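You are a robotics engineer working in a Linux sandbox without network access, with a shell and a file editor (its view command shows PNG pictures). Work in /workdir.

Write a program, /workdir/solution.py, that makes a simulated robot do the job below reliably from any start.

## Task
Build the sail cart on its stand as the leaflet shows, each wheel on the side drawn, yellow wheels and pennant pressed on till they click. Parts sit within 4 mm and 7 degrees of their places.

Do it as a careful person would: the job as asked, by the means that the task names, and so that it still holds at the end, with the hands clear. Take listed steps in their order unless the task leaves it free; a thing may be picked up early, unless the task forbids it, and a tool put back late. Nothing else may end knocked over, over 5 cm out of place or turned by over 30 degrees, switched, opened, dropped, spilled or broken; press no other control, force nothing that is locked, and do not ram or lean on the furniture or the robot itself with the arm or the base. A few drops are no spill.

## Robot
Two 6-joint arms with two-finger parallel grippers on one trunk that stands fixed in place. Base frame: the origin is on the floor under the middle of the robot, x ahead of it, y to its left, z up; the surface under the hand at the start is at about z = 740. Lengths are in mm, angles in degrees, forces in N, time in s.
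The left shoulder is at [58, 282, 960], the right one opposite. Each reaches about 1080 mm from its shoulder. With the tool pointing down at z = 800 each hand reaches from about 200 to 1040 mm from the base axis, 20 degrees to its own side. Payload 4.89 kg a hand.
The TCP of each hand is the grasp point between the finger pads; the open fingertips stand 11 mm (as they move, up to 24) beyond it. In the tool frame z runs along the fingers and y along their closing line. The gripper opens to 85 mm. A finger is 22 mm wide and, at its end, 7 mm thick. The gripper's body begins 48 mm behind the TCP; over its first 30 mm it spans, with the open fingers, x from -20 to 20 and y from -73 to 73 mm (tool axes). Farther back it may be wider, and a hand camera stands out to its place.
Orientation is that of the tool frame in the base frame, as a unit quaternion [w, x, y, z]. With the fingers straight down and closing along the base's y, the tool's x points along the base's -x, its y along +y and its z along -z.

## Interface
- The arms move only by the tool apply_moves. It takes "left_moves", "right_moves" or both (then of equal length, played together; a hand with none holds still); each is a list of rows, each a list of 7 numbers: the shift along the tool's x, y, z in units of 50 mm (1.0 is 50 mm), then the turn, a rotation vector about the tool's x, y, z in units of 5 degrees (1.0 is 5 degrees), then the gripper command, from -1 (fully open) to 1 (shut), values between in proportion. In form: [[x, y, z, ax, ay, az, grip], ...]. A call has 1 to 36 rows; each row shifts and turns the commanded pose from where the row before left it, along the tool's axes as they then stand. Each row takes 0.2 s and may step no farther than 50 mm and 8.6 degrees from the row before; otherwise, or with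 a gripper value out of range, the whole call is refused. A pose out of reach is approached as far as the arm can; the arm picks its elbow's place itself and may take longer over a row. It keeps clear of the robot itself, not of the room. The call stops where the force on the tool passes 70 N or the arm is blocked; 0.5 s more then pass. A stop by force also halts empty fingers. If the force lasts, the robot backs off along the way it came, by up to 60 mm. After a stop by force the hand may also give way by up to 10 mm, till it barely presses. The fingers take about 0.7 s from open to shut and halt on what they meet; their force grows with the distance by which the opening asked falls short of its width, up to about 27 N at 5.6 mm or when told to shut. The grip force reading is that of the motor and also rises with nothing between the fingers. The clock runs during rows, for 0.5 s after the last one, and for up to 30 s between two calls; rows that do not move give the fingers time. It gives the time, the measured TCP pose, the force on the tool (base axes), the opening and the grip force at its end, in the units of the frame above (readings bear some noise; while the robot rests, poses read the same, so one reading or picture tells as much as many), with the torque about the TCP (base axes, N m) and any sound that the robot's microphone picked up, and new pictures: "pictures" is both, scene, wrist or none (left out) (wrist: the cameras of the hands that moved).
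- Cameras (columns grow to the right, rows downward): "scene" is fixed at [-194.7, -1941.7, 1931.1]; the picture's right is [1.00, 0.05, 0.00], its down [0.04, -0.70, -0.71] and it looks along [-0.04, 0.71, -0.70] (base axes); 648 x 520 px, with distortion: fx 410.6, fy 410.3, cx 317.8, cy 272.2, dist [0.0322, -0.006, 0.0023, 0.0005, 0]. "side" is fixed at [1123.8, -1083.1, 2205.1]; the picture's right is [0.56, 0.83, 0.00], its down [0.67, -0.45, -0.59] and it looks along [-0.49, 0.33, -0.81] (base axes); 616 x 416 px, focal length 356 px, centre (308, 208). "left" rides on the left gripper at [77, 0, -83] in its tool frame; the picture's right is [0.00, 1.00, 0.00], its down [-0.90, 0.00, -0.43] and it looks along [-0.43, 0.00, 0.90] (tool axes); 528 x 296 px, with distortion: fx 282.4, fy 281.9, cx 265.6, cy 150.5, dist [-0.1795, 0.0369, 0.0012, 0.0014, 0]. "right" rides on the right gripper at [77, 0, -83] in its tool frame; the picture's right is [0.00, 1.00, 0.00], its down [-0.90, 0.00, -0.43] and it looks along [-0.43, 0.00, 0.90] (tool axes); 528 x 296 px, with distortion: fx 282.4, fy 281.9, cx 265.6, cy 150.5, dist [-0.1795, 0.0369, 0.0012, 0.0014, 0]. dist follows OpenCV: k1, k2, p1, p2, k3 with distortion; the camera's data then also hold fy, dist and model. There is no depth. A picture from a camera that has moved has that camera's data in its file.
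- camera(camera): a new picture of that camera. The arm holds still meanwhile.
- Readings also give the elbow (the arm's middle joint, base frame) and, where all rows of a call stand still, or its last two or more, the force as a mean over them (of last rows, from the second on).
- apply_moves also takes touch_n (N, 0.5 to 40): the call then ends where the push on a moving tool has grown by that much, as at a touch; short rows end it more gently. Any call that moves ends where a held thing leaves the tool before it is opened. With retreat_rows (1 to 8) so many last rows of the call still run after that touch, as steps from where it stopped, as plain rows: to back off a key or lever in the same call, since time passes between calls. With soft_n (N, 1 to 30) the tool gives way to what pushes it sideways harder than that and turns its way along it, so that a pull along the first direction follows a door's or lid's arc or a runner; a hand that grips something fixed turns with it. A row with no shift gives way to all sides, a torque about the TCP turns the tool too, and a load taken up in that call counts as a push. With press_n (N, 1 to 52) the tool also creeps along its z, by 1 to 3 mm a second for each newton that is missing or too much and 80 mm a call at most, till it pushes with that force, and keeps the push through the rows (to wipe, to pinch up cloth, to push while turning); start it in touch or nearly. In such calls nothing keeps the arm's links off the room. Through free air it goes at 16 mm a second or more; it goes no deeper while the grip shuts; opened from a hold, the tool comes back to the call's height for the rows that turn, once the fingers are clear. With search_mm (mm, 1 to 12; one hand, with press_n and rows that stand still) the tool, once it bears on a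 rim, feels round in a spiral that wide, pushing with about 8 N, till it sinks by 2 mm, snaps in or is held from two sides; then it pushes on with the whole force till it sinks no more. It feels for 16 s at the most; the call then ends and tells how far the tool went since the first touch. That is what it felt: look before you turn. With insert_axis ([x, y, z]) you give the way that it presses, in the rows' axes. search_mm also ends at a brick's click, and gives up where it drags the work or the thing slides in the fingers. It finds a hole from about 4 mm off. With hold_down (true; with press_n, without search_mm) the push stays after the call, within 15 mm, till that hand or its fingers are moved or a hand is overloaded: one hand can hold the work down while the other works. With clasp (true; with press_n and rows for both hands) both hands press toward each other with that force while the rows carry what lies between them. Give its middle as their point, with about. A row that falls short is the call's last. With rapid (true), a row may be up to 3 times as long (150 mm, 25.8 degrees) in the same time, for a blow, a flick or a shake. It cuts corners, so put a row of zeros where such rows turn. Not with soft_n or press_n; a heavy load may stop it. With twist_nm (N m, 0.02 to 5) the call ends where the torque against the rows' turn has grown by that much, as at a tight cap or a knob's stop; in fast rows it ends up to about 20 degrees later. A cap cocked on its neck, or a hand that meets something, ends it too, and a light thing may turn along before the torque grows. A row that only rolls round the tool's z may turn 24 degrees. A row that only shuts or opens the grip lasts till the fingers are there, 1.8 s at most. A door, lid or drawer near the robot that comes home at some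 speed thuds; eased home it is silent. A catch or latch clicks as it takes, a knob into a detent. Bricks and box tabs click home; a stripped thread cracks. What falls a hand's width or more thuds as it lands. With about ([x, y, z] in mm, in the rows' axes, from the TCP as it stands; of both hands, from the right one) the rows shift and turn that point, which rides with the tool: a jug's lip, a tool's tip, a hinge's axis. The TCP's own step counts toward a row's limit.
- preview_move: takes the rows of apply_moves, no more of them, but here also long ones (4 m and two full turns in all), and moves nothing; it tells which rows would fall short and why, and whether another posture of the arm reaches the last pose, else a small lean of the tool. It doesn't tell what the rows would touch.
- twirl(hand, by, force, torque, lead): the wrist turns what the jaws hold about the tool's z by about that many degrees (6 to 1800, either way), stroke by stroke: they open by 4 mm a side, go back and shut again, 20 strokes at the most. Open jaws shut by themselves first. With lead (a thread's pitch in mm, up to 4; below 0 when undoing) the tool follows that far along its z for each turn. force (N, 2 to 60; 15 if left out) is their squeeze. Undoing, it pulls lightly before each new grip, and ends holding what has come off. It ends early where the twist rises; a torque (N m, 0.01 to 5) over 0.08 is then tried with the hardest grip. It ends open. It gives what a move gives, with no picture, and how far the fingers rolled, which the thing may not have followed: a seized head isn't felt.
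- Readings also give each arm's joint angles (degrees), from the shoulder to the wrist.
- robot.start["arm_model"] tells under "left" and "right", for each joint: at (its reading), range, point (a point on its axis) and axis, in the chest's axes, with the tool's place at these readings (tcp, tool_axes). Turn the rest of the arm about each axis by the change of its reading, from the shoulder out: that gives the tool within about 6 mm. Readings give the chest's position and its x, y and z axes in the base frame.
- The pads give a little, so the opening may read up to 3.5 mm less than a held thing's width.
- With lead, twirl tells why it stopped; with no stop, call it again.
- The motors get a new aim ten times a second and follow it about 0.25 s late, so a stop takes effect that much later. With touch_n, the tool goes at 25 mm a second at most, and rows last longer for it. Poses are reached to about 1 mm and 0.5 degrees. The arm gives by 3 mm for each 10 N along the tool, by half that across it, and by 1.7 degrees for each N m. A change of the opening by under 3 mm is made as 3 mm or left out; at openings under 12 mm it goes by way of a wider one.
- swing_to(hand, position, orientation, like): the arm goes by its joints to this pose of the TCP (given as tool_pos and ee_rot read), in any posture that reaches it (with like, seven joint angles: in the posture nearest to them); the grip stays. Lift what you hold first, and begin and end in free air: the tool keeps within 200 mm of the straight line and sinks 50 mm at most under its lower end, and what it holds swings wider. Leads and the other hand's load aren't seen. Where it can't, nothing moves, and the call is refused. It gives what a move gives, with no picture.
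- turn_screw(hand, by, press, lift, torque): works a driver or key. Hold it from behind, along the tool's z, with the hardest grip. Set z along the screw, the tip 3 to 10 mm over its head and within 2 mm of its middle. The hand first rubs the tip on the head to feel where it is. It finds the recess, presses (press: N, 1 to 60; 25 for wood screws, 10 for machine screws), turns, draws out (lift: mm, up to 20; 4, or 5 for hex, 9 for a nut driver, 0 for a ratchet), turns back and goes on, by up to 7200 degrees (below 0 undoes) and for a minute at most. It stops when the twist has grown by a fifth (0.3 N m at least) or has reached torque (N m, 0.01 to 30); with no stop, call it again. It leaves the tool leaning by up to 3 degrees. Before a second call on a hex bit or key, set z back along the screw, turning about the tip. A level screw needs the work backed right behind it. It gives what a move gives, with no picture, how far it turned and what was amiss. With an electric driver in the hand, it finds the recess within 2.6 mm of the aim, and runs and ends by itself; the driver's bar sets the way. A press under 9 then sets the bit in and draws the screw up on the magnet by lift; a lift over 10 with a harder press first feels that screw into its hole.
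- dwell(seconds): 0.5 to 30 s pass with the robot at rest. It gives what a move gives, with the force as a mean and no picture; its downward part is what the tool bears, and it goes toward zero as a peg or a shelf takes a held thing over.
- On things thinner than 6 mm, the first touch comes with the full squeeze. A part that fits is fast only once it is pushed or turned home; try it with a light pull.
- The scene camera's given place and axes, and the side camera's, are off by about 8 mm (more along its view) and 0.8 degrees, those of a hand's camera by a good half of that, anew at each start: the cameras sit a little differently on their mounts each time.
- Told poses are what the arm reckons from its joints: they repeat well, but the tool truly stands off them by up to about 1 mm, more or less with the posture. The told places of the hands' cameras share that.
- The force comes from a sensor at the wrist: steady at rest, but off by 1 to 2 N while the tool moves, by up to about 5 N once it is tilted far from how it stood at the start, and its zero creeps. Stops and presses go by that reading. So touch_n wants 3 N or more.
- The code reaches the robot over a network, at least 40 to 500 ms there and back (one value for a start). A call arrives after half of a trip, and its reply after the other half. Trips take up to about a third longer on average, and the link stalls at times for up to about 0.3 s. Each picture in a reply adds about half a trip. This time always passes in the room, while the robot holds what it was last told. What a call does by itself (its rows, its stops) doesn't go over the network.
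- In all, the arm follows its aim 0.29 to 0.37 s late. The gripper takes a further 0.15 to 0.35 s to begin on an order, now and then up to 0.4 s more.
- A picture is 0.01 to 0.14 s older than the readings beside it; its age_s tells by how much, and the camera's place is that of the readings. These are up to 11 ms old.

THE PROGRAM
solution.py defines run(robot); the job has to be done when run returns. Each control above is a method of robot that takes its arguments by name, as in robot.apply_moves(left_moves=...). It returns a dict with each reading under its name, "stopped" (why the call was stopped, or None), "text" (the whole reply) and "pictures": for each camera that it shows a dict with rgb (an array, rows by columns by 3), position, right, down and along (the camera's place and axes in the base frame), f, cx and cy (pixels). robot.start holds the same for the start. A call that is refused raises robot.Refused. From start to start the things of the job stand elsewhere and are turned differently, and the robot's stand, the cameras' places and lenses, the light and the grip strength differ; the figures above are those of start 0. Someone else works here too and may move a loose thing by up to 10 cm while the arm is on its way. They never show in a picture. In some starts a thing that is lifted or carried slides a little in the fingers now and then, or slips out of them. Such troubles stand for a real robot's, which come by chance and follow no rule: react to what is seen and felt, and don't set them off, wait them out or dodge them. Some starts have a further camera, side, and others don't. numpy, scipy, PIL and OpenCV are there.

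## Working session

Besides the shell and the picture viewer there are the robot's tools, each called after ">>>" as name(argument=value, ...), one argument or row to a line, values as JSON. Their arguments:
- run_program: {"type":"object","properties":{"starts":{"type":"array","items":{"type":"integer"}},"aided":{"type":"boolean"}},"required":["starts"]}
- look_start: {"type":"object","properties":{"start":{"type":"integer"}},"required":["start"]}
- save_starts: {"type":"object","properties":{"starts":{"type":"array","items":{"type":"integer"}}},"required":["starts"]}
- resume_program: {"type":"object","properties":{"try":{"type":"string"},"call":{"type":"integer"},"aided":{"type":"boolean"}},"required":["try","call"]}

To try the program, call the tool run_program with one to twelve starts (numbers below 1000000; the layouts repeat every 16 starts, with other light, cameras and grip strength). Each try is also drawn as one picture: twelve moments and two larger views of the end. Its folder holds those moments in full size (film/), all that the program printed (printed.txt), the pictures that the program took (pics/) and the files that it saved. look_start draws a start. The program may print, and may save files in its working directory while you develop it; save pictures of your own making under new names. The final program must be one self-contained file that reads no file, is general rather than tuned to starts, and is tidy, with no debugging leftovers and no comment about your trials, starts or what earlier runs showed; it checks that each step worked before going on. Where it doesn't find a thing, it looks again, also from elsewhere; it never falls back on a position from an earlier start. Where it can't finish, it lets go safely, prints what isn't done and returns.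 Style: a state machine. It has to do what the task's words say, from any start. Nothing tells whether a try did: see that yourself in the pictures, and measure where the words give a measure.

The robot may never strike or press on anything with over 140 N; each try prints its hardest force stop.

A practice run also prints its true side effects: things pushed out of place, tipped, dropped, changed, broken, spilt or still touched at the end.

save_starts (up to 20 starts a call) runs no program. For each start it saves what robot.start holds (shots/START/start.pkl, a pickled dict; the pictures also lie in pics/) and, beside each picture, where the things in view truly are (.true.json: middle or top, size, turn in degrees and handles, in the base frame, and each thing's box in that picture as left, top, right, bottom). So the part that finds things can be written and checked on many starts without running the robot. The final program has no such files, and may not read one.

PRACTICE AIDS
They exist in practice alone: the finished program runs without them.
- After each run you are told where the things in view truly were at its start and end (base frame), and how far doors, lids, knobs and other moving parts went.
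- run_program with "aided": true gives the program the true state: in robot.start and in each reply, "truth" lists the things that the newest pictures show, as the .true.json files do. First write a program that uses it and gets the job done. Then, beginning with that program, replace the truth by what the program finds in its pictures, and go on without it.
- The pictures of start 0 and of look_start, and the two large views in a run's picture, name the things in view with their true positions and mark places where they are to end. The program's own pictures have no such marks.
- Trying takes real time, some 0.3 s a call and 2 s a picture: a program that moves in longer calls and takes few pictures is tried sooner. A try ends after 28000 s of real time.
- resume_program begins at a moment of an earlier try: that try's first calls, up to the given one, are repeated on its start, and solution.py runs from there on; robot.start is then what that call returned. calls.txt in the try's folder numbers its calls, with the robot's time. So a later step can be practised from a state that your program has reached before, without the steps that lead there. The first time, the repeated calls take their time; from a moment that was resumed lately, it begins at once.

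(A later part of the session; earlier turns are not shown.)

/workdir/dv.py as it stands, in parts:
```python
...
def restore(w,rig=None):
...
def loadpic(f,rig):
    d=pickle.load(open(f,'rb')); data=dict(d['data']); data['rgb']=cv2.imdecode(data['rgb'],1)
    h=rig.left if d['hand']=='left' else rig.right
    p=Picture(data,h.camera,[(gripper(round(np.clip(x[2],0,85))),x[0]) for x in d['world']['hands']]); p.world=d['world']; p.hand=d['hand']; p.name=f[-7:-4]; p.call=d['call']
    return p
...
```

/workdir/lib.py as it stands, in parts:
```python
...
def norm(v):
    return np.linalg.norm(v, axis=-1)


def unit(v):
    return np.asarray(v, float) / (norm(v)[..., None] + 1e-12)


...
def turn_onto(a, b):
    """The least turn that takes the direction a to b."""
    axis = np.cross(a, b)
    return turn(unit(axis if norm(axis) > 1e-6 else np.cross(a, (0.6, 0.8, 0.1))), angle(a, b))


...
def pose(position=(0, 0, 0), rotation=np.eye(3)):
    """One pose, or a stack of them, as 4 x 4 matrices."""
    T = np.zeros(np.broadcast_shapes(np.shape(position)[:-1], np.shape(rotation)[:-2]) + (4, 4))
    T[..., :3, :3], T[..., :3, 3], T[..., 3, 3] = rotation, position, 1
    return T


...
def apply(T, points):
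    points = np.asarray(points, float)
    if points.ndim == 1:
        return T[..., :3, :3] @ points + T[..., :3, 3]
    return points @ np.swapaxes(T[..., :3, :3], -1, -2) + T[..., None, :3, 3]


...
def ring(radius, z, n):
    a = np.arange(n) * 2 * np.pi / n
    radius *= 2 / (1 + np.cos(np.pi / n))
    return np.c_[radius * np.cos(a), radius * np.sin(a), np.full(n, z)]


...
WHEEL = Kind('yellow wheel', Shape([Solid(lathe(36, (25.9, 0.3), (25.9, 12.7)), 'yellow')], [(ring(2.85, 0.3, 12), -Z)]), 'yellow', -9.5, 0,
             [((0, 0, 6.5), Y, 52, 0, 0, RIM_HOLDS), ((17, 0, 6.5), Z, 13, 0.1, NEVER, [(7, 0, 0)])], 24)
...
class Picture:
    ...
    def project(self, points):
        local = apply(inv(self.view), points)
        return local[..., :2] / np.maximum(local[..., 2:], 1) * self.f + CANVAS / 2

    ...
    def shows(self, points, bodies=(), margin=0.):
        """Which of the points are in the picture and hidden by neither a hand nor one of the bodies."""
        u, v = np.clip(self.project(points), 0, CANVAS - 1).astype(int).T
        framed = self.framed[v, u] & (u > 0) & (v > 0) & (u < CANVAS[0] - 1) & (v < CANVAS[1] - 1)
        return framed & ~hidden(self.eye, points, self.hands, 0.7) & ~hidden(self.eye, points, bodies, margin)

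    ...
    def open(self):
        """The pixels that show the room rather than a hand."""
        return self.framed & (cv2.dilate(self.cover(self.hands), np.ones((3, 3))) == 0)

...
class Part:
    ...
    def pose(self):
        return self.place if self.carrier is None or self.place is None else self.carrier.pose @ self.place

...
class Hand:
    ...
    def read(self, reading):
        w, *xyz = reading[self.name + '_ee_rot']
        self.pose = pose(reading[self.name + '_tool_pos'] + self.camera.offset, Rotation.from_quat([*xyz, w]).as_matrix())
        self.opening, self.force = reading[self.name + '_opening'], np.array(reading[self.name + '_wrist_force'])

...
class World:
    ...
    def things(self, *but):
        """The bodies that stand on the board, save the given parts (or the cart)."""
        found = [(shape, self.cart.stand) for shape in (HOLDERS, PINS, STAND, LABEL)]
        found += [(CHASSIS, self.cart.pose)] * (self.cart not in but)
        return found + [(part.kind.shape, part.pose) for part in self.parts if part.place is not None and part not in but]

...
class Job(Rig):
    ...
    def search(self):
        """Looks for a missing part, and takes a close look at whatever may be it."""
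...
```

```bash
cd /workdir; cat src/6_grasp.py; cat x_drop.py; cat lg.sh sm.sh
```

```text
# ---------------------------------------------------------------- choosing grasps, hand-overs and places to put things

STANDOFF, HOVER, HAND_OVER_COST = 38., 9., 3.
Choice = namedtuple('Choice', 'cost hand grasp tool')
HandOver = namedtuple('HandOver', 'cost giver taker tool place')


def lean(tools):
    return angle(tools[..., :3, 2], -Z)


def inward(part, target):
    """The way that a part goes in to its target."""
    return target[:3, 2] * np.sign(part.kind.travel)


def cheapest(choices):
    return min(choices, key=lambda choice: choice.cost, default=None)


def shortlist(choices, count):
    """The cheapest few choices of each family of grasps, for each hand."""
    families = {}
    for choice in sorted(choices, key=lambda choice: choice.cost):
        families.setdefault((choice.hand, choice.grasp.family), []).append(choice)
    return [choice for family in families.values() for choice in family[:count]]


def gap_between(giver, taker, relative, least):
    """The gap between two grippers, shut to these widths, as one comes to the relative poses and the other leaves."""
    gap = clearance(gripper(taker), relative, [(gripper(giver), np.eye(4))], 3)
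    for back in 0, 14, STANDOFF:
        for mover, stayer, poses in (taker, giver, relative), (giver, taker, inv(relative)):
            ok = gap > least
            gap[ok] = np.minimum(gap[ok], clearance(gripper(spread(mover, 5)), backed(poses[ok], back), [(gripper(stayer), np.eye(4))], 3))
    return gap


def pairings(kind, givers, takers, least):
    """Yields hand-overs, cheapest first, in which two grasps hold the part together with at least this gap."""
    pairs = [(a, b) for a in givers for b in takers if a.hand is not b.hand]
    if not pairs:
        return
    theirs = kind.spins @ np.array([b.grasp.tool for _, b in pairs])[:, None]
    relative = inv(np.array([a.grasp.tool for a, _ in pairs]))[:, None] @ theirs
    apart = angle(relative[..., :3, 2], Z)
    cost = np.array([a.cost + b.cost for a, b in pairs])[:, None] + HAND_OVER_COST + ((apart - 100) / 60) ** 2
    order = np.argsort(np.where(apart > 58, cost, np.inf), axis=None)[:min((apart > 58).sum(), 3000)]
    widths, waiting = np.array([(a.grasp.width, b.grasp.width) for a, b in pairs]), []
    for start in range(0, len(order), 150):
        i, spin = np.unravel_index(order[start:start + 150], cost.shape)
        waiting.sort(key=lambda found: found.cost)
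        while waiting and waiting[0].cost <= cost[i[0], spin[0]]:
            yield waiting.pop(0)
        for both in np.unique(widths[i], axis=0):
            same = (widths[i] == both).all(1)
            for n, k, gap in zip(i[same], spin[same], gap_between(*map(int, both), relative[i[same], spin[same]], least)):
                if gap > least:
                    waiting.append(HandOver(cost[n, k] + 0.3 * (3 - gap), *pairs[n], theirs[n, k], None))
    yield from sorted(waiting, key=lambda found: found.cost)


class Planner(World):
    """Finds how a part gets from where it is to its goal."""

    def choices(self, frames, grasps, hands, cost_of, gap_of):
        """For each hand and grasp, the cheapest tool pose over the part's frames that has room."""
        if not grasps:
            return []
        found, widths = [], np.array([grasp.width for grasp in grasps])
        tools = frames @ np.array([grasp.tool for grasp in grasps])[:, None]
        lowest = (tools[..., 2, :3] @ gripper(30).points.T).min(-1) + tools[..., 2, 3]
        for hand in hands:
            cost = np.where(lowest > TABLE_Z - 4, cost_of(tools) + strain(hand.name, tools), np.inf)
            cost += np.array([grasp.cost for grasp in grasps])[:, None] + self.whim(cost.shape)
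            best = np.full(len(grasps), np.inf)
            for _ in range(min(len(frames), 7)):
                for width in np.unique(widths):
                    i = np.flatnonzero((widths == width) & (cost.min(1) < best - 0.2))
                    k = cost[i].argmin(1)
                    for n, spin, gap in zip(i, k, gap_of(hand, tools[i, k], int(width)) if len(i) else ()):
                        total = cost[n, spin] + 0.5 * max(3 - gap, 0)
                        if gap > 0.6 and total < best[n]:
                            best[n] = total
                            found.append(Choice(total, hand, grasps[n], tools[n, spin]))
                        cost[n, (spin + np.array([-1, 1])) % len(frames)] += 0.4
                        cost[n, spin] = np.inf
        return list({(choice.hand, id(choice.grasp)): choice for choice in found}.values())

    def sweep(self, hand, stages, bodies, beside=None):
        """The least gap over stages of (tool poses, opening, gap to spare); unless told, the other hand is at rest."""
        least, beside = np.full(len(stages[0][0]), 6.), beside or [(gripper(85), self.other(hand).home)]
        for tools, opening, spare in stages:
            ok = least > 0
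            if ok.any():
                least[ok] = np.minimum(least[ok], self.room(hand, tools[ok], gripper(opening), bodies, None, beside) - spare)
        return least

    @staticmethod
    def pick_stages(part, tools, width, opening):
        lift = 35 if part.kind in (MAST, SAIL) else 8
        return [(tools, width, 0), (moved(tools, lift * Z), width, 0)] + [(backed(tools, d), opening, d / 20) for d in (0, 14, STANDOFF)]

    def fit_stages(self, part, tools, width, short):
        way, length = inward(part, self.target(part)), abs(part.kind.travel) + HOVER
        stages = [(moved(tools, -way * d), width, 0) for d in np.linspace(short, length, int(length / 25) + 2)]
        return stages + [(backed(moved(tools, -way * short), d), spread(width, 4), 0) for d in (0, 14, STANDOFF)]

    def picks(self, part, *ignored):
        """Choices for taking a loose part; where there is no room otherwise, by narrow openings and awkward grasps too."""
        bodies = self.obstacles(part, *ignored)
        for room, limit in (7, AWKWARD), (3, NEVER):
            grasps = [grasp._replace(opening=spread(grasp.width, room)) for grasp in part.kind.grasps if grasp.cost < limit]
            found = self.choices(
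                part.pose @ part.kind.spins[:24], grasps, self.hands, lambda tools: (lean(tools) / 50) ** 2,
                lambda hand, tools, width: self.sweep(hand, self.pick_stages(part, tools, width, spread(width, room)), bodies))
            if found:
                break
        return found

    def fits(self, part, grasps, hands, short=0.):
        """Choices for fitting the part by these grasps, up to so far short; those whose own camera sees the joint come cheaper."""
        target, bodies = self.target(part), self.obstacles(part)
        grasps = [grasp._replace(cost=grasp.cost + grasp.fit_cost) for grasp in grasps if grasp.fit_cost < NEVER]

        def cost_of(tools):
            local = apply(inv(tools @ CAMERA), apply(target, part.kind.mouth) + 4 * inward(part, target))
            framed = (np.abs(local[..., :2]) < local[..., 2:] * (0.9, 0.48)).all(-1)
            return (lean(tools) / 70) ** 2 + 0.8 * ~framed + 0.3 * (np.arange(tools.shape[1]) > 0) * (part.kind is MAST)

        return self.choices(target @ part.kind.spins, grasps, hands, cost_of,
                            lambda hand, tools, width: self.sweep(hand, self.fit_stages(part, tools, width, short), bodies))

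    def presses(self, hands, part, middle, way, depth, run_up, beside=None):
        """Choices, cheapest first, for shut fingertips to push a part so deep, in line with this middle."""
        rear = ((apply(part.pose, part.kind.shape.points) - middle) @ way).min()
        frames = pose(middle + rear * way, turn_onto(Z, way) @ turn(Z, np.arange(0, 360, 15)))

        def gap_of(hand, tools, _):
            before = self.sweep(hand, [(moved(tools, -way * d), 0, -3) for d in (2, run_up)], self.obstacles(), beside)
            stages = [(moved(tools, way * d), 0, 0) for d in np.linspace(depth, 0, int(depth / 15) + 1, endpoint=False)]
            return np.minimum(before, self.sweep(hand, stages, self.obstacles(part), beside))

        return sorted(self.choices(frames, PRESSES, hands, lambda tools: (lean(tools) / 60) ** 2, gap_of), key=lambda choice: choice.cost)

    def nudges(self, part):
        """Yields pushes along the floor, as (way, length, choices), that bring a cornered part into the open, or nearer to it."""
        bodies, lowest = self.obstacles(part), apply(part.pose, part.kind.shape.points)[:, 2].min()
        middle, options, lesser = np.append(part.centre[:2], lowest + 8), [], []
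        near = self.things(part) + [(BOARD, self.cart.stand)] * int(lowest < TABLE_Z + 5)
        for way in turn(Z, np.arange(0, 360, 15)) @ X:
            room = clearance(part.kind.shape, moved(part.pose, np.outer(np.arange(0, 61, 5), way) + 2 * Z), bodies)
            for length in 10, 20, 35, 60:
                end = middle + way * length
                if room[:length // 5 + 1].min() >= min(room[0], 0) and gaps(end + 25 * way, [(TABLE, self.cart.stand)], 30) < 22:
                    options.append((length / 5 - gaps(end + np.outer((0, 15, 30), Z), near, 45).min(), way, length))
        for i in np.argsort([cost for cost, _, _ in options] + 8 * self.whim(len(options))):
            _, way, length = options[i]
            choices, ghost = self.presses(self.hands, part, middle, way, length, 4), Part(part.kind, part.goal)
            ghost.put(moved(part.pose, way * length))
            if choices and self.picks(ghost, part):
                yield way, length, choices
            elif choices:
                lesser.append((way, length, choices))
        yield from lesser

    def meeting(self, part, plan):
        """A pose for the part, low over free board or where it is now, at which the hand-over has room; or None."""
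        _, giver, taker, tool, _ = plan
        spots = np.array([(x, y, z) for x in (-270, -210, -150, 150, 220) for y in (-70, -10, 50) for z in (45, 70, 100, 140, 190)], float)
        spots = np.vstack([spots, [(x, -110, z) for x in (-70, 0, 70) for z in (70, 100, 140, 190)]])
        turned = SIGHTS[::2] @ giver.grasp.tool[:3, :3].T
        places = apply(self.cart.stand, spots - 48 * Z)
        detour = norm(places - part.centre) + norm(places - self.target(part)[:3, 3])
        spot_cost = spots[:, 2] / 60 + np.maximum(-spots[:, 1], 0) / 80 + (detour - detour.min()) / 400
        turn_cost = (angle(SIGHTS[::2, :, 2], -Z) / 80) ** 4 + (angle(turned @ tool[:3, 2], -Z) / 80) ** 4
        turned, turn_cost = turned[turn_cost < 3], turn_cost[turn_cost < 3]
        poses = pose(places[:, None] - turned @ part.kind.centre, turned).reshape(-1, 4, 4)
        cost = (spot_cost[:, None] + turn_cost).ravel() + self.whim(len(poses))
        if part.carrier is giver.hand:
            poses, cost = np.vstack([poses, [part.pose]]), np.append(cost, 0)
        A, B = poses @ giver.grasp.tool, poses @ tool
        cost += strain(giver.hand.name, A) + strain(taker.hand.name, B)
        order, bodies = np.argsort(cost)[:min(np.isfinite(cost).sum(), 1500)], self.obstacles(part)
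        for start in range(0, len(order), 100):
            i = order[start:start + 100]
            for hand, tools, width in (giver.hand, A, giver.grasp.width), (taker.hand, B, taker.grasp.width):
                i = i[self.sweep(hand, [(backed(tools[i], d), spread(width), 0) for d in (0, STANDOFF)], bodies) > 5.9]
            for n in i[clearance(part.kind.shape, poses[i], bodies, 20) > 15][:12]:
                tools, beside = backed(B[n], np.array([12, STANDOFF])), [(gripper(giver.grasp.width), A[n])]
                if self.room(taker.hand, tools, gripper(taker.grasp.width), [], None, beside).min() > -0.5:
                    return poses[n]

    def hand_over_plan(self, part, givers, takers, limit=np.inf):
        """The cheapest hand-over that has a meeting place and costs less than the limit; or None."""
        for plan in islice(pairings(part.kind, givers, takers, -0.5 if part.carrier in self.hands else 1.2), 6):
            place = self.meeting(part, plan) if plan.cost < limit else None
            if place is not None:
                return plan._replace(place=place)

    def chain(self, part, starts, direct, finishes):
        """Of the starts, the one to take, and the hand-over that follows it, if any; None if none leads to the goal."""
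        starts, finishes, start = shortlist(starts, 4), shortlist(finishes, 3), cheapest(direct)
        plan = self.hand_over_plan(part, starts, finishes, start.cost if start else np.inf)
        if plan or start:
            return (plan.giver, plan) if plan else (start, None)
        relays = [Choice(grasp.cost + abs(np.sin(2 * np.arccos(np.clip(grasp.tool[2, 2], -1, 1)))), self.other(hand), grasp, None)
                  for grasp in part.kind.grasps for hand in {finish.hand for finish in finishes}]
        relays = [(relay, next(pairings(part.kind, [relay], finishes, 1.2), None)) for relay in shortlist(relays, 4)]
        plan = self.hand_over_plan(part, starts, [relay._replace(cost=onward.cost) for relay, onward in relays if onward])
        return plan and (plan.giver, plan)

    def plan_pick(self, part, *ignored):
        """The pick that begins the cheapest way to the part's goal; None if there is none."""
        starts, finishes = self.picks(part, *ignored), self.fits(part, part.kind.grasps, self.hands)
        costs = {(choice.hand, choice.grasp.tool.tobytes()): choice.cost for choice in finishes}
        direct = [start._replace(cost=start.cost + costs[key]) for start in starts
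                  for key in [(start.hand, start.grasp.tool.tobytes())] if key in costs]
        found = starts and finishes and self.chain(part, starts, direct, finishes)
        return found[0] if found else None

    def plan_carry(self, part):
        """For a held part, the choice to fit it by and no hand-over, or its grasp and the next hand-over; or None."""
        hand, grasp = part.carrier, part.grasp._replace(tool=inv(part.place))
        direct = self.fits(part, [grasp], [hand]) or part.kind is BEAD and self.fits(part, [grasp], [hand], 7)
        if direct:
            return direct[0], None
        return self.chain(part, [Choice(0, hand, grasp, hand.pose)], [], self.fits(part, part.kind.grasps, self.hands))

    def parking(self, part, zones):
        """The best way to set a held part down on free board outside the zones, upright if it can be; None if there is none."""
        hand, kind, grasp = part.carrier, part.kind, part.grasp._replace(tool=inv(part.place))
        bodies, spots = self.obstacles(part), apply(self.cart.stand, np.mgrid[-390:391:20, -130:131:20, -48:-47].reshape(3, -1).T)
        space = gaps(spots + 4 * Z, [*self.things(part), *zones], 120) - min(kind.shape.radius, 45)
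        cost = norm(spots - part.centre) / 200 + np.maximum(45 - space, 0) / 10 + np.where(space > 8, 0, np.inf)
        ups = [turn(Z, around) @ up for up in kind.rests[kind in (MAST, SAIL):]
               for around in (range(0, 360, 15) if kind.is_round and abs(up[2]) < 0.99 else [0])]
        turned = np.vstack([turn(Z, np.arange(0, 360, 15)) @ turn_onto(up, Z) for up in [*ups, part.pose[2, :3]]])
        depths = [((kind.centre - points) @ turned[:, 2].T).max(0) for points in (kind.shape.points, apply(grasp.tool, hand.shape.points))]
        fall = np.maximum(depths[1] + 1 - depths[0], 0)
        turn_cost = np.where(fall < 15, fall / 3, np.inf) + 2 * (turned[:, 2, 2] < 0.9) + 4 * (np.arange(len(turned)) >= 24 * len(ups))
        for spot in spots[np.argsort(cost)[:min(np.isfinite(cost).sum(), 60):4]]:
            frames = pose(spot + np.outer(depths[0] + fall + 0.8, Z) - turned @ kind.centre, turned)
            tools = frames @ grasp.tool
            cost = turn_cost + (lean(tools) / 50) ** 2 + strain(hand.name, tools) + angle(tools[:, :3, 0], hand.aim[:3, 0]) / 180
            i = np.argsort(cost)[:min(np.isfinite(cost).sum(), 120)]
            i = i[self.sweep(hand, self.pick_stages(part, tools[i], grasp.width, spread(grasp.width, 4)), bodies) > 0]
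            i = i[clearance(kind.shape, moved(frames[i], 3 * Z), [*self.things(part), *zones]) > 2]
            if len(i):
                return tools[i[0]]


MAX_SETBACKS = 12
_play, _carry = Rig.play, Job.carry
DROP = {'armed': False, 'count': {}, 'rng': None}


def carry(self):
    if DROP['rng'] is None:
        DROP['rng'] = np.random.default_rng(int(abs(self.cart.stand[:3, 3].sum()) * 1000))
    k = self.parts.index(self.part)
    DROP['armed'] = DROP['count'].get(k, 0) < 1 and DROP['rng'].random() < 0.45
    try:
        return _carry(self)
    finally:
        DROP['armed'] = False


def play(self, hand, poses, **options):
    part = self.held(hand)
    if DROP['armed'] and part and len(poses) > 3:
        n = int(DROP['rng'].integers(1, len(poses)))
        _play(self, hand, poses[:n], **options)
        DROP['count'][self.parts.index(part)] = 1
        log('INJECT', part.kind.name, show(part.pose), 'stand', apply(inv(self.cart.stand), part.centre))
        part.lose()
        self.fingers(hand, min(85, hand.opening + 8))
        self.call({hand: [hand.aim] * 2})
        raise Trouble(f'the {part.kind.name} left the fingers')
    return _play(self, hand, poses, **options)


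carry.__name__ = 'carry'
Rig.play, Job.carry = play, carry
#!/bin/sh
# sh lg.sh RUN [from-call [to-call]] : brief log ; V=1 shows the moves too
f=runs/$1/log.txt
f=$f; awk -v a=${2:-0} -v b=${3:-99999} '{n=substr($1,2)+0; if ($0 !~ /^\[/ || (n>=a && n<=b)) print}' $f | if [ -z "$V" ]; then grep -v "  mv\|\] pic \|way_to_view [a-z]* [0-9]\|route [a-z]* [0-9]\|recognise"; else grep -v "way_to_view [a-z]* [0-9]\|route [a-z]* [0-9]"; fi | sed 's/ t[0-9]* w[0-9]*\]/]/; s/; the commanded pose now.*//' | tr -s ' ' | cut -c1-${W:-200}
#!/bin/sh
# sh sm.sh RUN : one line per part attempt: states, troubles, sounds
awk '{n=substr($1,2)+0} /STATE/{s=$5; p=$NF; sub(/.*#/,"",p); if (s=="choose") printf "\n[%d]", n; else printf " %s", (p!=last? "#" p ":" : "") substr(s,1,4); if (s!="choose") last=p} /TROUBLE|BUG/{$1=$2=$3=$4=""; printf " <%d %s>", n, substr($0,5,60)} /TEXT/{ if ($0 ~ /heard/) {sub(/.*heard: /,""); printf " (%s)", substr($0,1,12)} else if ($0 ~ /short|blocked/) printf " (!%d)", n} END{print " w" $3}' runs/$1/log.txt
```

```bash
cd /workdir; cat src/hooks.py | sed -n 1,212p; cat dv.py; cat ed.py; cat t23.py
```

```text
# ---------------------------------------------------------------- development hooks
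import pickle, time, traceback
np.set_printoptions(precision=2, suppress=True, linewidth=220)
LOG = open('log.txt', 'w')
T0 = time.time()
STATE = {'n': 0, 'calls': 0, 't': 0}


def log(*a):
    __import__('builtins').print(f"[{STATE['calls']} t{STATE['t']:.0f} w{time.time() - T0:.0f}]", *a, file=LOG, flush=True)


def show(T):
    return 'None' if T is None else f'{T[:3, 3].round(1)} z{T[:3, 2].round(2)} x{T[:3, 0].round(2)}'


def dump_world(self):
    return dict(cart=None if self.cart is None else (self.cart.pose, self.cart.stand), surveyed=self.surveyed,
                parts=[(p.place, None if p.carrier is None else getattr(p.carrier, 'name', 'cart'), p.last_seen, p.goal) for p in self.parts],
                hands=[(h.pose, h.aim, h.opening, h.order, h.camera.mount.change.copy(), h.camera.gain, h.camera.offset) for h in self.hands])


_snap, _call = Rig.snap, Rig.call


def snap(self, hand, data=None):
    if data is None:
        data = self.robot.camera(camera=hand.name)['pictures'][hand.name]
        STATE['calls'] += 1
    p = _snap(self, hand, data)
    p.n = STATE['n']
    data = dict(data)
    data['rgb'] = cv2.imencode('.png', data['rgb'])[1]
    pickle.dump(dict(data=data, hand=hand.name, world=dump_world(self), call=STATE['calls']), open(f'p{p.n:03d}.pkl', 'wb'))
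    log('pic', p.n, hand.name)
    STATE['n'] += 1
    return p


def call(self, paths, **options):
    goal = {h: p[-1] for h, p in paths.items()}
    apply_moves, box = self.robot.apply_moves, {}
    STATE['calls'] += 1
    try:
        box['r'] = _call(self, paths, **options)
        return box['r']
    finally:
        r = box.get('r', {})
        STATE['t'] = r.get('t', STATE['t'])
        for h in paths:
            log('  mv', h.name[0], len(paths[h]), options or '', h.pose[:3, 3], 'err', h.pose[:3, 3] - goal[h][:3, 3],
                round(float(norm(rotvec(h.pose[:3, :3].T @ goal[h][:3, :3]))), 1), 'F', h.force, 'op', h.opening)
        extra = [l for l in r.get('text', '').split('\n') if l and not l.startswith(('left_', 'right_', 'chest', 't:')) and 'joints allow' not in l]
        if extra:
            log('  TEXT', ' | '.join(extra))


Rig.snap, Rig.call = snap, call


def traced(owner, name, brief=lambda r: ''):
    f = owner[name] if isinstance(owner, dict) else getattr(owner, name)

    def g(*a, **k):
        t = time.time()
        r = f(*a, **k)
        log(name, *[getattr(getattr(x, 'kind', x), 'name', '') for x in a if hasattr(getattr(x, 'kind', x), 'name')], brief(r), f'({time.time() - t:.1f}s)')
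        return r
    if isinstance(owner, dict):
        owner[name] = g
    else:
        setattr(owner, name, g)


traced(globals(), 'recognise', lambda r: f'{r[0]:.2f} {show(r[1])}')
traced(World, 'way_to_view', lambda r: None if r is None else len(r))
traced(globals(), 'relocate', lambda r: f'{r[0]:.2f} {show(r[1])}')


def desc(c):
    if c is None:
        return None
    return f'{c.hand.name[0]} {c.grasp.family} w{c.grasp.width} z{c.grasp.tool[:3, 2].round(1)} c{c.cost:.1f}' + ('' if c.tool is None else f' lean{lean(c.tool):.0f}')


traced(Planner, 'plan_pick', desc)
traced(Planner, 'presses', lambda r: [desc(c) for c in r[:2]])
traced(Planner, 'plan_carry', lambda r: r and (desc(r[0]), r[1] and desc(r[1].taker)))
_sight = Rig.sight


def sight(self, part, pictures):
    before = part.pose
    r = _sight(self, part, pictures)
    frame = part.carrier.pose if part.carrier in self.hands else np.eye(4)
    log('   moved', frame[:3, :3].T @ (apply(part.pose, part.kind.centre) - apply(before, part.kind.centre)), frame[:3, :3].T @ rotvec(part.pose[:3, :3] @ before[:3, :3].T),
        [p.n for p in pictures])
    return r


Rig.sight = sight
_can = Rig.can_follow


def can_follow(self, hand, path):
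    r = _can(self, hand, path)
    STATE['calls'] += bool(path) * PREVIEW_COUNTS
    if not r:
        log('  REFUSED', hand.name, joints_for(hand.name, path[-1]))
    return r


Rig.can_follow = can_follow
PREVIEW_COUNTS = 1
RESUME = None
STATES = list(vars(Job))[list(vars(Job)).index('survey'):]
STATES = [n for n in STATES if callable(getattr(Job, n))]
_measure = Rig.measure


def measure(self, pictures, part):
    r = _measure(self, pictures, part)
    t = self.target(part)
    log('measure', r, untwist(inv(t) @ alike(part.kind, part.pose, t)), 'cart', untwist(inv(self.cart.stand) @ self.cart.pose),
        *(['base', untwist(inv(self.cart.pose @ part.base.goal) @ alike(part.base.kind, part.base.pose, self.cart.pose @ part.base.goal))] if part.base else []))
    return r


Rig.measure = measure
_shortfall = Job.shortfall


def shortfall(self):
    r = _shortfall(self)
    if STATE.get('short') != round(r, 1):
        log('  short', round(r, 1))
    STATE['short'] = round(r, 1)
    return r


Job.shortfall = shortfall
traced(Rig, 'still_there', lambda r: r)
_mc = Rig.measure_cart
Rig.measure_cart = lambda self, p: (_mc(self, p), log('  creep', round(self.cart.creep, 1)))
traced(Planner, 'parking', show)
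traced(World, 'route', lambda r: None if r is None else len(r))


def staged(name):
    f = getattr(Job, name)

    def g(self):
        log('STATE', name, self.part and f'{self.part.kind.name}#{self.parts.index(self.part)}')
        robot, self.robot = self.robot, None
        keep = {}
        for k, v in vars(self).items():
            keep[k] = v
        import io
        buf = io.BytesIO()
        P = pickle.Pickler(buf)
        P.persistent_id = lambda o: ('kind', o.name) if isinstance(o, Kind) else ('shape', next((w for w in range(86) if gripper(w) is o), 0)) if isinstance(o, Shape) else \
            ('cls', o.__name__) if isinstance(o, type) and globals().get(o.__name__) is o and o.__module__ == Job.__module__ else None
        pics = keep.get('pictures')
        keep['pictures'] = []
        P.dump((name, keep))
        self.robot = robot
        open(f's{STATE["calls"]:04d}_{name}.pkl', 'wb').write(buf.getvalue())
        try:
            return f(self)
        except Trouble as t:
            log('TROUBLE', t)
            STATE['troubles'] = STATE.get('troubles', 0) + 1
            if self.setbacks >= globals().get('MAX_SETBACKS', 5):
                raise SystemExit
            raise
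        except Exception:
            log('BUG', traceback.format_exc())
            raise SystemExit
    g.__name__ = name
    setattr(Job, name, g)


for _n in STATES:
    staged(_n)


def unpack(blob):
    import io
    U = pickle.Unpickler(io.BytesIO(blob))
    kinds = {k.name: k for k in globals().values() if isinstance(k, Kind)}
    U.persistent_load = lambda i: kinds[i[1]] if i[0] == 'kind' else gripper(i[1]) if i[0] == 'shape' else globals()[i[1]]
    return U.load()


def run(robot):
    try:
        if RESUME:
            job = Job.__new__(Job)
            name, keep = unpack(RESUME[1])
            vars(job).update(keep)
            job.robot = robot
            STATE['calls'] = RESUME[0]
            job.survey = getattr(job, name)
            if 'experiment' in globals():
                return experiment(job)
        else:
            job = Job(robot)
        job.run()
    except (Exception, SystemExit):
        log(traceback.format_exc())
# offline helpers
from lib import *
import pickle,json,glob,time
np.set_printoptions(precision=2,suppress=True,linewidth=200)
def truth(s):
    th={}
    for f in glob.glob(f'shots/{s}/pics/*.true.json'):
        for t in json.load(open(f))['things']: th[(t['name'],tuple(t['centre']))]=t
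    return list(th.values())
def rd(r,h):
    q=r[h+'_ee_rot']; return pose(r[h+'_tool_pos'],Rotation.from_quat([*q[1:],q[0]]).as_matrix())
def draw(p,items,centre=None,half=60,size=400,gamma=0.8,flip=True):
    if centre is None: o=np.zeros(2); sc=size/CANVAS[0]; wh=(size,int(CANVAS[1]*sc))
    else: o=p.project(np.array(centre,float))-half; sc=size/(2*half); wh=(size,size)
    im=cv2.warpAffine(p.rgb,np.c_[np.eye(2),-o]*sc,wh,flags=cv2.INTER_CUBIC)
    im=np.ascontiguousarray((np.clip(im/255,0,1)**gamma*255).astype('uint8'))
    for sh,T in items:
        P=sh.visible(apply(inv(T),p.eye),max(2.,5/sc)/282)[0]; W=apply(T,P)
        if not len(W): continue
        W=W[p.shows(W,[i for i in items if i[1] is not T],-0.3)]
        for u in (p.project(W)-o)*sc:
            if abs(u).max()<5000: cv2.circle(im,(int(u[0]*16),int(u[1]*16)),14,(255,0,255),-1,cv2.LINE_AA,4)
    return np.ascontiguousarray(im[::-1,::-1]) if flip else im
def label(im,t):
    cv2.putText(im,t,(3,14),0,0.45,(0,0,0),3); cv2.putText(im,t,(3,14),0,0.45,(255,255,0),1); return im
def tile(ims,cols,out='v/a.png'):
    h=max(i.shape[0] for i in ims);w=max(i.shape[1] for i in ims)
    M=np.zeros((h*((len(ims)+cols-1)//cols),w*cols,3),'uint8')
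    for k,i in enumerate(ims): M[k//cols*h:k//cols*h+i.shape[0],k%cols*w:k%cols*w+i.shape[1]]=i
    cv2.imwrite(out,M[:,:,::-1])
class Still:
    def __init__(s,st): s.start=st
def restore(w,rig=None):
    if rig is None:
        rig=Rig(Still(pickle.load(open('shots/0/start.pkl','rb'))))
    if w['cart'] is not None: rig.cart=Cart(w['cart'][1]); rig.cart.pose=w['cart'][0]
    rig.surveyed=w['surveyed']
    for h,(T,aim,op,order,ch,gain,off) in zip(rig.hands,w['hands']):
        h.pose,h.aim,h.opening,h.order=T,aim,op,order; h.camera.mount.change=ch.copy(); h.camera.gain=gain; h.camera.offset=off
    for p,(place,car,last,goal) in zip(rig.parts,w['parts']):
        p.place,p.last_seen,p.goal=place,last,goal; p.carrier={None:None,'left':rig.left,'right':rig.right,'cart':rig.cart}[car]
    return rig
def loadpic(f,rig):
    d=pickle.load(open(f,'rb')); data=dict(d['data']); data['rgb']=cv2.imdecode(data['rgb'],1)
    h=rig.left if d['hand']=='left' else rig.right
    p=Picture(data,h.camera,[(gripper(round(np.clip(x[2],0,85))),x[0]) for x in d['world']['hands']]); p.world=d['world']; p.hand=d['hand']; p.name=f[-7:-4]; p.call=d['call']
    return p
def show(T):
    return 'None' if T is None else f'{T[:3, 3].round(1)} z{T[:3, 2].round(2)} x{T[:3, 0].round(2)}'
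SURVEYS={int(d.split('start')[1]):d for d in sorted(glob.glob('runs/00[78]_start*'))}
EXTRA={1:[('axle bead',(497,335,757)),('axle bead',(460,316,757))],14:[('mast pennant',(846,-249,756))]}
def truths(s): return [(t['name'],tuple(t['centre'])) for t in truth(s)]+EXTRA.get(s,[])
def survey(s):
    rig=restore(pickle.load(open(f'{SURVEYS[s]}/world.pkl','rb')))
    for p in rig.parts: p.place=None
    return rig,[loadpic(f,rig) for f in sorted(glob.glob(f'{SURVEYS[s]}/p*.pkl'))[12:]]
def world(s):
    rig=restore(pickle.load(open(f'{SURVEYS[s]}/world.pkl','rb')))
    for p,T in zip(rig.parts,pickle.load(open(f'v/w{s}.pkl','rb'))):
        p.place=T
        if T is None and p.kind is SAIL: p.place=rig.cart.stand@HOMES[SAIL]
        if p.place is not None: p.put(rig.grounded(p.kind,p.place))
    rig.surveyed=True
    for h in rig.hands: h.pose=h.aim=h.home
    return rig
def desc(c): return None if c is None else f'{c.hand.name[0]} {c.grasp.family} w{c.grasp.width} z{c.grasp.tool[:3,2].round(1)} c{c.cost:.1f}'+('' if c.tool is None else f' lean{lean(c.tool):.0f}')
def state(f):
    import io,lib
    U=pickle.Unpickler(io.BytesIO(open(f,'rb').read())); kinds={k.name:k for k in vars(lib).values() if isinstance(k,Kind)}
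    U.persistent_load=lambda i: kinds[i[1]] if i[0]=='kind' else gripper(i[1]) if i[0]=='shape' else getattr(lib,i[1])
    name,keep=U.load(); job=Job.__new__(Job); vars(job).update(keep); return job
Rig.can_follow=lambda s,h,p: True
class F:
    def __init__(s,n): s.p=f'/workdir/src/{n}.py'; s.s=open(s.p).read()
    def r(s,a,b):
        assert s.s.count(a)==1,(s.p,s.s.count(a),a); s.s=s.s.replace(a,b); return s
    def cut(s,a,b,new):
        i=s.s.index(a); j=s.s.index(b,i) if b else len(s.s); s.s=s.s[:i]+new+s.s[j:]; return s
    def w(s): open(s.p,'w').write(s.s)
from dv import *
import sys
run=sys.argv[1]; c=eval(sys.argv[2]); half=int(sys.argv[3]); ims=[]
for k in map(int,sys.argv[4:]):
    f=f'runs/{run}/p{k:03d}.pkl'; rig=restore(pickle.load(open(f,'rb'))['world']); p=loadpic(f,rig)
    ims.append(label(draw(p,[],c,half,300,1.0),f'{k} eye {p.eye.round()}'))
tile(ims,4)
```

```bash
cd /workdir; sh sm.sh 018_start106 | tail -30; ls runs/018_start106 | head -20; ls runs/018_start106 | wc -l
```

```text
 #None:surv
[64] #0:insp plan pick carr hand carr alig inse rele chec
[125] #1:insp plan pick carr hand carr alig inse rele chec
[187] #2:insp plan pick carr <207 the bead left the fingers> reco
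[207] sear
[345] insp plan pick carr hand carr alig inse rele chec
[412] #5:insp plan pick set_
[435] #3:insp plan pick carr <454 the bead left the fingers> reco
[454] sear
[467] insp plan pick carr hand carr alig inse rele chec
[535] #4:insp plan pick carr <554 the yellow wheel left the fingers> reco
[554] sear
[567] insp plan pick carr hand carr alig inse (snap) rele chec
[639] #5:insp plan pick carr hand carr <679 the yellow wheel left the fingers> reco
[679] sear
[694] insp plan pick carr hand carr alig carr hand carr hand carr alig carr hand carr hand carr alig inse rele chec
[872] insp plan pick carr alig carr hand carr hand carr alig inse rele chec
[992] sear
[1005] insp plan pick carr hand carr <1040 the right hand fell short> reco set_ <1042 the right hand fell short> reco carr alig <1052 the yellow wheel is not seen in the hand> reco carr alig inse rele <1096 the right hand fell short> reco <1098 the right hand fell short> reco
[1098] take
[1131] chec
[1140] insp plan pick carr hand carr <1177 the right hand fell short> reco set_ <1179 the right hand fell short> reco carr <1181 the right hand fell short> reco carr alig carr hand <1211 the right hand fell short> reco give fini ww2584]
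calls.txt
film
film.png
log.txt
p000.pkl
p001.pkl
p002.pkl
p003.pkl
p004.pkl
p005.pkl
p006.pkl
p007.pkl
p008.pkl
p009.pkl
p010.pkl
p011.pkl
p012.pkl
p013.pkl
p014.pkl
p015.pkl
431
```

```bash
cd /workdir; W=190 sh lg.sh 018_start106 679 875
```

```text
[679] TROUBLE the yellow wheel left the fingers
[679] STATE recover yellow wheel#5
[679] STATE choose yellow wheel#5
[679] STATE search yellow wheel#5
[694] relocate yellow wheel 0.85 [863.1 239.5 751.2] z[-0.01 -0. 1. ] x[ 1. -0.05 0.01] (0.1s)
[694] moved [ 0.28 -0.15 0.16] [0.36 0.06 0. ] [148, 149]
[694] STATE choose yellow wheel#5
[694] STATE inspect yellow wheel#5
[700] relocate yellow wheel 0.84 [862.9 239.7 751.3] z[-0. -0. 1.] x[ 1. -0.04 0. ] (0.1s)
[700] moved [-0.26 0.2 0.02] [-0.02 0.07 -0. ] [150, 151]
[700] STATE plan yellow wheel#5
[700] plan_pick yellow wheel l (0, 4.5, 0) w52 z[ 0. 0. -1.] c0.8 lean0 (1.4s)
[700] STATE pick yellow wheel#5
[704] still_there yellow wheel True (0.1s)
[704] relocate yellow wheel 0.86 [862.9 239.7 751.2] z[-0. -0. 1.] x[ 1. -0.05 0. ] (0.1s)
[704] moved [ 0.01 -0.01 -0.07] [0.04 0. 0. ] [152, 150, 151]
[708] STATE carry yellow wheel#5
[708] plan_carry yellow wheel ('l (0, 4.5, 0) w52 z[ 0. 0. -1.] c0.0 lean0', 'r (0, 4.5, 6) w52 z[0.9 0. 0.5] c1.5 lean31') (0.7s)
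[710] STATE hand_over yellow wheel#5
[715] relocate yellow wheel 0.81 [763. 290.3 818.6] z[0.52 0.69 0.5 ] x[ 0.84 -0.5 -0.19] (0.3s)
[715] moved [-0.23 0.1 -0.51] [-0.31 0.89 0. ] [153, 154]
[720] relocate yellow wheel 0.81 [763.1 290.5 818.7] z[0.52 0.69 0.5 ] x[ 0.84 -0.5 -0.19] (0.1s)
[720] moved [ 0.14 0. -0.36] [ 0.03 -0.06 -0. ] [155, 156, 154]
[725] STATE carry yellow wheel#5
[727] plan_carry yellow wheel ('r (0, 4.5, 6) w52 z[0.2 0.8 0.5] c1.5 lean31', None) (0.1s)
[729] STATE align yellow wheel#5
[737] creep 1.5
[737] relocate axle 0.59 [722.4 204.2 780.6] z[ 1. -0.01 0.02] x[-0.01 -1. -0. ] (1.0s)
[737] moved [-0.21 0.17 0.63] [ 0.01 0.25 -0.21] [157, 158, 159]
[737] relocate yellow wheel 0.68 [834.9 203. 782.6] z[0.99 0.01 0.14] x[ 0.05 -0.96 -0.26] (0.7s)
[737] moved [ 0.28 -0.43 -0.98] [-0.55 -6.72 -1.03] [157, 158, 159]
[737] measure True [-1.62 -0.22 18.24 7.18 -2. -0. ] cart [ 1.46 0.41 0.16 -0.2 -0. -0.47] base [-0.19 0.94 -0.39 1.15 0.8 -0. ]
[737] STATE carry yellow wheel#5
[739] plan_carry yellow wheel ('r (0, 4.5, 6) w52 z[0.2 0.9 0.4] c0.0 lean31', 'l (1, 7, 0) w13 z[-0.7 -0.7 0. ] c4.7') (12.3s)
[741] STATE hand_over yellow wheel#5
[745] relocate yellow wheel 0.78 [760.9 356.7 797.7] z[ 0.85 -0.48 -0.22] x[-0.29 -0.08 -0.95] (0.7s)
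[745] moved [-1.93 0.11 -0.24] [0.32 4.7 0.55] [160, 161]
[750] relocate yellow wheel 0.78 [761. 356.5 797.8] z[ 0.85 -0.48 -0.22] x[-0.29 -0.08 -0.95] (1.6s)
[750] moved [ 0.12 0.09 -0.03] [ 0.01 -0.11 0.02] [162, 163, 161]
[755] STATE carry yellow wheel#5
[757] plan_carry yellow wheel ('l (1, 7, 0) w13 z[ 0.9 -0.5 0. ] c0.0 lean44', 'r (0, 4.5, 6) w52 z[0.9 0. 0.5] c1.6 lean31') (0.6s)
[759] STATE hand_over yellow wheel#5
[764] relocate yellow wheel 0.73 [760.9 357.1 797.7] z[ 0.85 -0.48 -0.24] x[-0.32 -0.1 -0.94] (1.0s)
[764] moved [-0. -0.17 0.03] [ 0.23 -0. -0.25] [164, 165]
[769] relocate yellow wheel 0.76 [761. 357.1 797.7] z[ 0.85 -0.47 -0.24] x[-0.32 -0.11 -0.94] (0.6s)
[769] moved [ 0.31 0.01 -0.13] [-0.19 0. -0.05] [166, 167, 165]
[774] STATE carry yellow wheel#5
[776] plan_carry yellow wheel ('r (0, 4.5, 6) w52 z[0.2 0.8 0.5] c1.6 lean31', None) (0.0s)
[778] STATE align yellow wheel#5
[786] creep 1.5
[786] relocate axle 0.62 [722.4 204.2 780.5] z[ 1. -0.01 0.01] x[-0.01 -1. -0. ] (1.0s)
[786] moved [0.16 0.54 0.16] [-0. 0.2 0.47] [168, 169, 170]
[786] relocate yellow wheel 0.67 [834. 202.2 782. ] z[ 1. -0.02 0.09] x[ 0.01 -0.97 -0.26] (0.6s)
[786] moved [ 0.87 0.05 -0.44] [-0.26 -4.47 -0.44] [168, 169, 170]
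[786] measure True [ 0.16 0.2 17.15 4.52 -0.14 0. ] cart [ 1.5 0.41 0.16 -0.19 0. -0.51] base [-0.38 0.87 -0.32 1.02 0.38 -0. ]
[786] STATE carry yellow wheel#5
[788] plan_carry yellow wheel ('r (0, 4.5, 6) w52 z[0.2 0.9 0.4] c0.0 lean31', 'l (1, 7, 0) w13 z[-0.7 -0.7 0. ] c4.7') (6.3s)
[790] STATE hand_over yellow wheel#5
[794] relocate yellow wheel 0.78 [758. 356.8 798.8] z[ 0.84 -0.5 -0.23] x[-0.3 -0.07 -0.95] (0.8s)
[794] moved [-0.32 0.21 -2.49] [0.53 1.2 1.09] [171, 172]
[799] relocate yellow wheel 0.77 [757.9 356.7 798.9] z[ 0.84 -0.5 -0.23] x[-0.3 -0.07 -0.95] (0.8s)
[799] moved [0.35 0.05 0. ] [-0.01 -0.15 -0.02] [173, 174, 172]
[804] STATE carry yellow wheel#5
[806] plan_carry yellow wheel ('l (1, 7, 0) w13 z[ 0.9 -0.5 0. ] c0.0 lean44', 'r (0, 4.5, 6) w52 z[0.9 0. 0.5] c1.6 lean31') (1.3s)
[808] STATE hand_over yellow wheel#5
[813] relocate yellow wheel 0.71 [757.2 356.9 798.9] z[ 0.84 -0.49 -0.25] x[-0.3 -0.02 -0.95] (0.5s)
[813] moved [-0. -0.18 0.27] [ 0.08 0. -0.62] [175, 176]
[818] relocate yellow wheel 0.76 [757.5 357.1 798.9] z[ 0.84 -0.49 -0.25] x[-0.31 -0.06 -0.95] (0.8s)
[818] moved [ 0.14 0.06 -0.27] [-0.12 0. -0.09] [177, 178, 176]
[823] STATE carry yellow wheel#5
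[825] plan_carry yellow wheel ('r (0, 4.5, 6) w52 z[0.2 0.8 0.5] c1.6 lean31', None) (0.0s)
[827] STATE align yellow wheel#5
[835] creep 1.5
[835] relocate axle 0.61 [722.4 202.7 779.5] z[1. 0.01 0.03] x[ 0.01 -1. -0. ] (1.6s)
[835] moved [ 0.14 -0.99 -0.69] [-0.04 -1. 1.69] [179, 180, 181]
[835] relocate yellow wheel 0.64 [835.2 202.3 781.5] z[ 1. -0.01 0.03] x[-0. -0.97 -0.25] (0.6s)
[835] moved [ 0.55 -0.28 0.91] [-0.11 -0.57 -0.18] [179, 180, 181]
[835] measure True [ 1.45 1.37 17.11 3.44 0.95 0. ] cart [ 1.5 0.28 0.23 -0.16 -0.06 -0.53] base [ 1.11 1.83 -0.06 2.1 -1.26 -0. ]
[835] STATE insert yellow wheel#5
[835] short 17.1
[835] presses axle ['l -30 w0 z[-0.5 0. 0.9] c1.2 lean64', 'l 30 w0 z[0.5 0. 0.9] c2.0 lean60'] (0.3s)
[850] short 10.8
[851] TEXT stopped in row 7 (right hand): the force on the tool changed by as much as was asked
[851] short 5.4
[852] TEXT stopped in row 5 (right hand): the force on the tool changed by as much as was asked
[852] short 3.5
[859] STATE release yellow wheel#5
[859] short 4.2
[862] STATE check yellow wheel#5
[868] creep 3.7
[868] relocate yellow wheel 0.84 [822.1 199.9 777.2] z[ 1. -0.02 0. ] x[-0.02 -1. 0.01] (0.1s)
[868] moved [ 1.86 -2.07 -5.79] [ 0.04 1.85 -1.95] [182, 183]
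[868] measure True [ 1.77 5.98 6.15 -1.76 2.12 0. ] cart [ 3.74 -0.48 0.11 -0.12 0.01 -0.27] base [ 1.11 1.83 -0. 2.1 -1.26 -0. ]
[872] creep 3.8
[872] relocate yellow wheel 0.83 [822.3 199.8 777.3] z[ 1. -0.02 0. ] x[-0.02 -1. 0.03] (0.2s)
[872] moved [-0.18 -0.12 0.26] [0. 0.19 0.1 ] [182, 183, 184]
[872] measure True [ 1.76 5.93 6.04 -1.84 2.06 -0. ] cart [ 3.84 -0.28 0.29 -0.08 0. -0.26] base [ 1.11 1.83 -0. 2.1 -1.26 0. ]
[872] STATE choose yellow wheel#5
[872] STATE inspect yellow wheel#5
```

```bash
cd /workdir; python3 t23.py 018_start106 "(863,239.5,757)" 70 150 151; cp v/a.png v/b.png; python3 t23.py 018_start106 "(835,203,782)" 90 157 158 159 168 169 170 179 180; python3 - <<'E'
import cv2,numpy as np
a=cv2.imread('/workdir/v/a.png');b=cv2.imread('/workdir/v/b.png')
cv2.imwrite('/workdir/v/a.png',np.vstack([b,a]))
E
```

```text
(no output)
```

View /workdir/v/a.png

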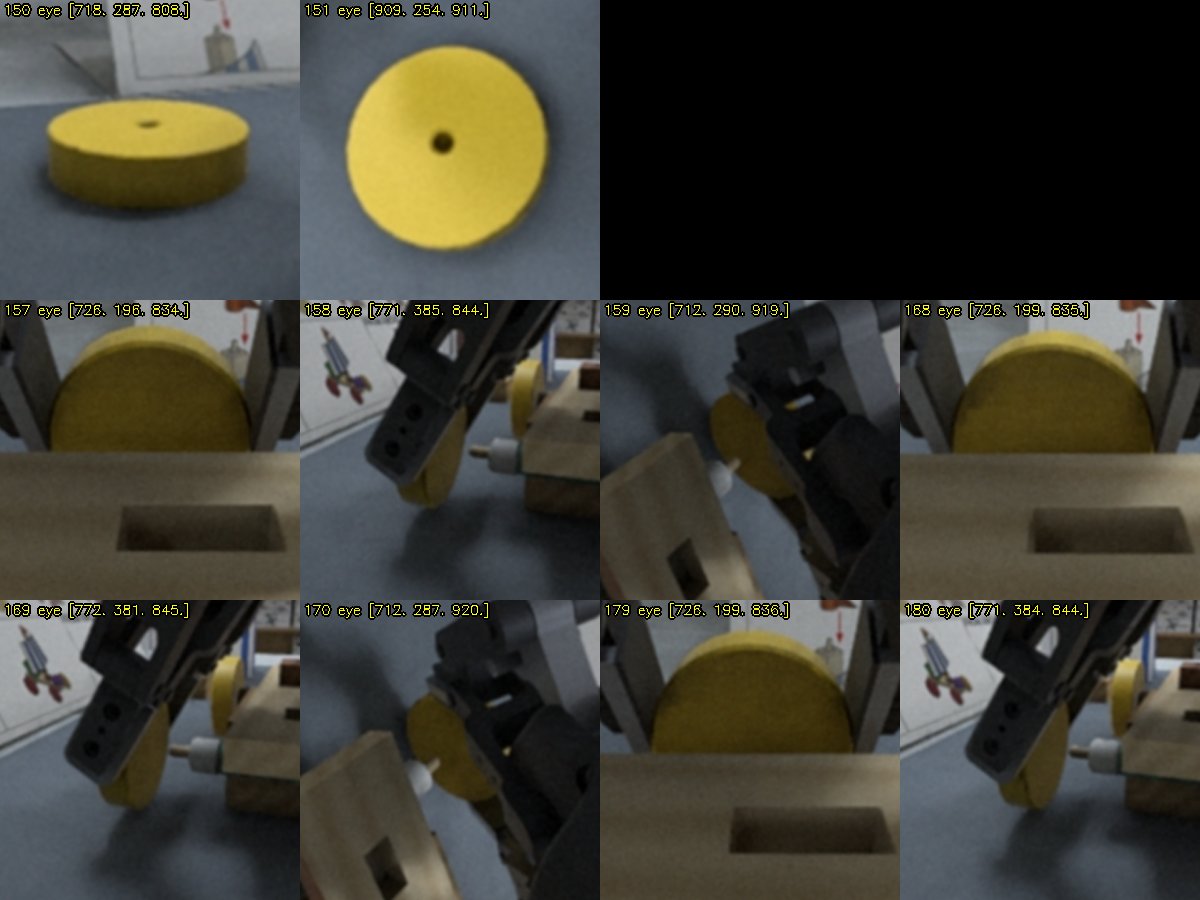

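```bash
cd /workdir; cat > t26.py <<'E'
from dv import *
import sys,re
rows=[]
for run in sys.argv[1:]:
    log=open(run+'/log.txt').read().split('\n')
    for i,l in enumerate(log):
        m=re.search(r'relocate yellow wheel ([\d.]+) \[(.*?)\] z\[(.*?)\] x\[(.*?)\]',l)
        if not m: continue
        j=i+1
        while ' moved ' not in log[j] and j<i+3: j+=1
        if ' moved ' not in log[j] or j!=i+1 or float(m[1])<0.55: continue
        pics=eval(log[j][log[j].rindex('['):]); st=next(x for x in log[i::-1] if 'STATE' in x).split('STATE ')[1]
        if st.startswith(('check','take')): continue
        p,z=[np.array(m[k].split(),float) for k in (2,3)]
        T=pose(p,turn_onto(Z,unit(z)))
        out=[]
        for k in pics:
            f=f'{run}/p{k:03d}.pkl'; rig=restore(pickle.load(open(f,'rb'))['world']); pic=loadpic(f,rig)
            bodies=[b for b in rig.things() if b[0] is not WHEEL.shape or norm(b[1][:3,3]-p)>20]
            for zz,side in (0.3,-1),(12.7,1):
                pts=apply(T,np.vstack([ring(r,zz,8) for r in (0,1,2,7)]))
                sl=unit(pic.eye-pts[0])@T[:3,2]*side
                if sl>0.25 and pic.shows(pts,bodies).all():
                    u,v=pic.project(pts).round().astype(int).T; light=pic.rgb[v,u,0]
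                    r=light[:24].min()/np.median(light[24:])
                    rows.append((side,sl,r,norm(pic.eye-p),run[5:],k,st))
pickle.dump(rows,open('v/faces.pkl','wb'))
for side in -1,1:
    R=sorted([r for r in rows if r[0]==side],key=lambda r:r[2]); print(side,len(R),np.percentile([r[2] for r in R],[0,1,5,25,50,75,95,99,100]))
    for r in (R[-14:] if side<0 else R[:14]): print('  ',np.round(r[1:4],2),*r[4:])
E
time python3 t26.py runs/017_start*
```

```text
-1 110 [0.14 0.16 0.17 0.25 0.36 0.48 0.6  0.82 0.91]
   [  0.31   0.55 201.21] 017_start36 91 align yellow wheel#5
   [  0.32   0.55 203.09] 017_start43 92 align yellow wheel#5
   [  0.45   0.56 147.92] 017_start37 79 hand_over yellow wheel#4
   [  0.32   0.57 202.87] 017_start41 94 align yellow wheel#4
   [  0.47   0.58 154.13] 017_start34 75 hand_over yellow wheel#4
   [  0.31   0.58 162.96] 017_start41 112 align yellow wheel#5
   [  0.47   0.58 160.79] 017_start39 87 hand_over yellow wheel#4
   [  0.39   0.59 158.6 ] 017_start37 90 hand_over yellow wheel#5
   [  0.38   0.61 158.3 ] 017_start37 90 hand_over yellow wheel#5
   [  0.3    0.65 163.71] 017_start43 91 align yellow wheel#5
   [  0.35   0.72 200.53] 017_start43 80 align yellow wheel#4
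   [  0.31   0.77 259.53] 017_start36 92 align yellow wheel#5
   [  0.33   0.83 200.85] 017_start43 79 align yellow wheel#4
   [  0.31   0.91 199.77] 017_start27 86 align yellow wheel#4
1 196 [0.91 0.93 0.95 0.97 0.98 0.99 1.   1.01 1.02]
   [  0.8    0.91 137.03] 017_start43 77 hand_over yellow wheel#4
   [  0.8    0.92 137.36] 017_start43 74 hand_over yellow wheel#4
   [  0.88   0.93 162.4 ] 017_start27 79 pick yellow wheel#4
   [  0.52   0.93 165.24] 017_start27 81 hand_over yellow wheel#4
   [  0.73   0.93 121.91] 017_start39 88 hand_over yellow wheel#4
   [  0.79   0.93 138.36] 017_start36 86 hand_over yellow wheel#5
   [  0.79   0.94 135.54] 017_start41 107 hand_over yellow wheel#5
   [  0.79   0.94 138.38] 017_start36 89 hand_over yellow wheel#5
   [  0.3    0.95 162.56] 017_start40 75 hand_over yellow wheel#4
   [  0.74   0.95 122.11] 017_start39 85 hand_over yellow wheel#4
   [  0.78   0.95 135.  ] 017_start41 110 hand_over yellow wheel#5
   [  0.78   0.95 116.16] 017_start44 71 hand_over yellow wheel#4
   [  0.76   0.95 126.12] 017_start30 183 hand_over yellow wheel#5
   [  0.31   0.95 162.47] 017_start40 75 hand_over yellow wheel#4
real	0m9.184s
user	0m9.912s
sys	0m0.513s
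```

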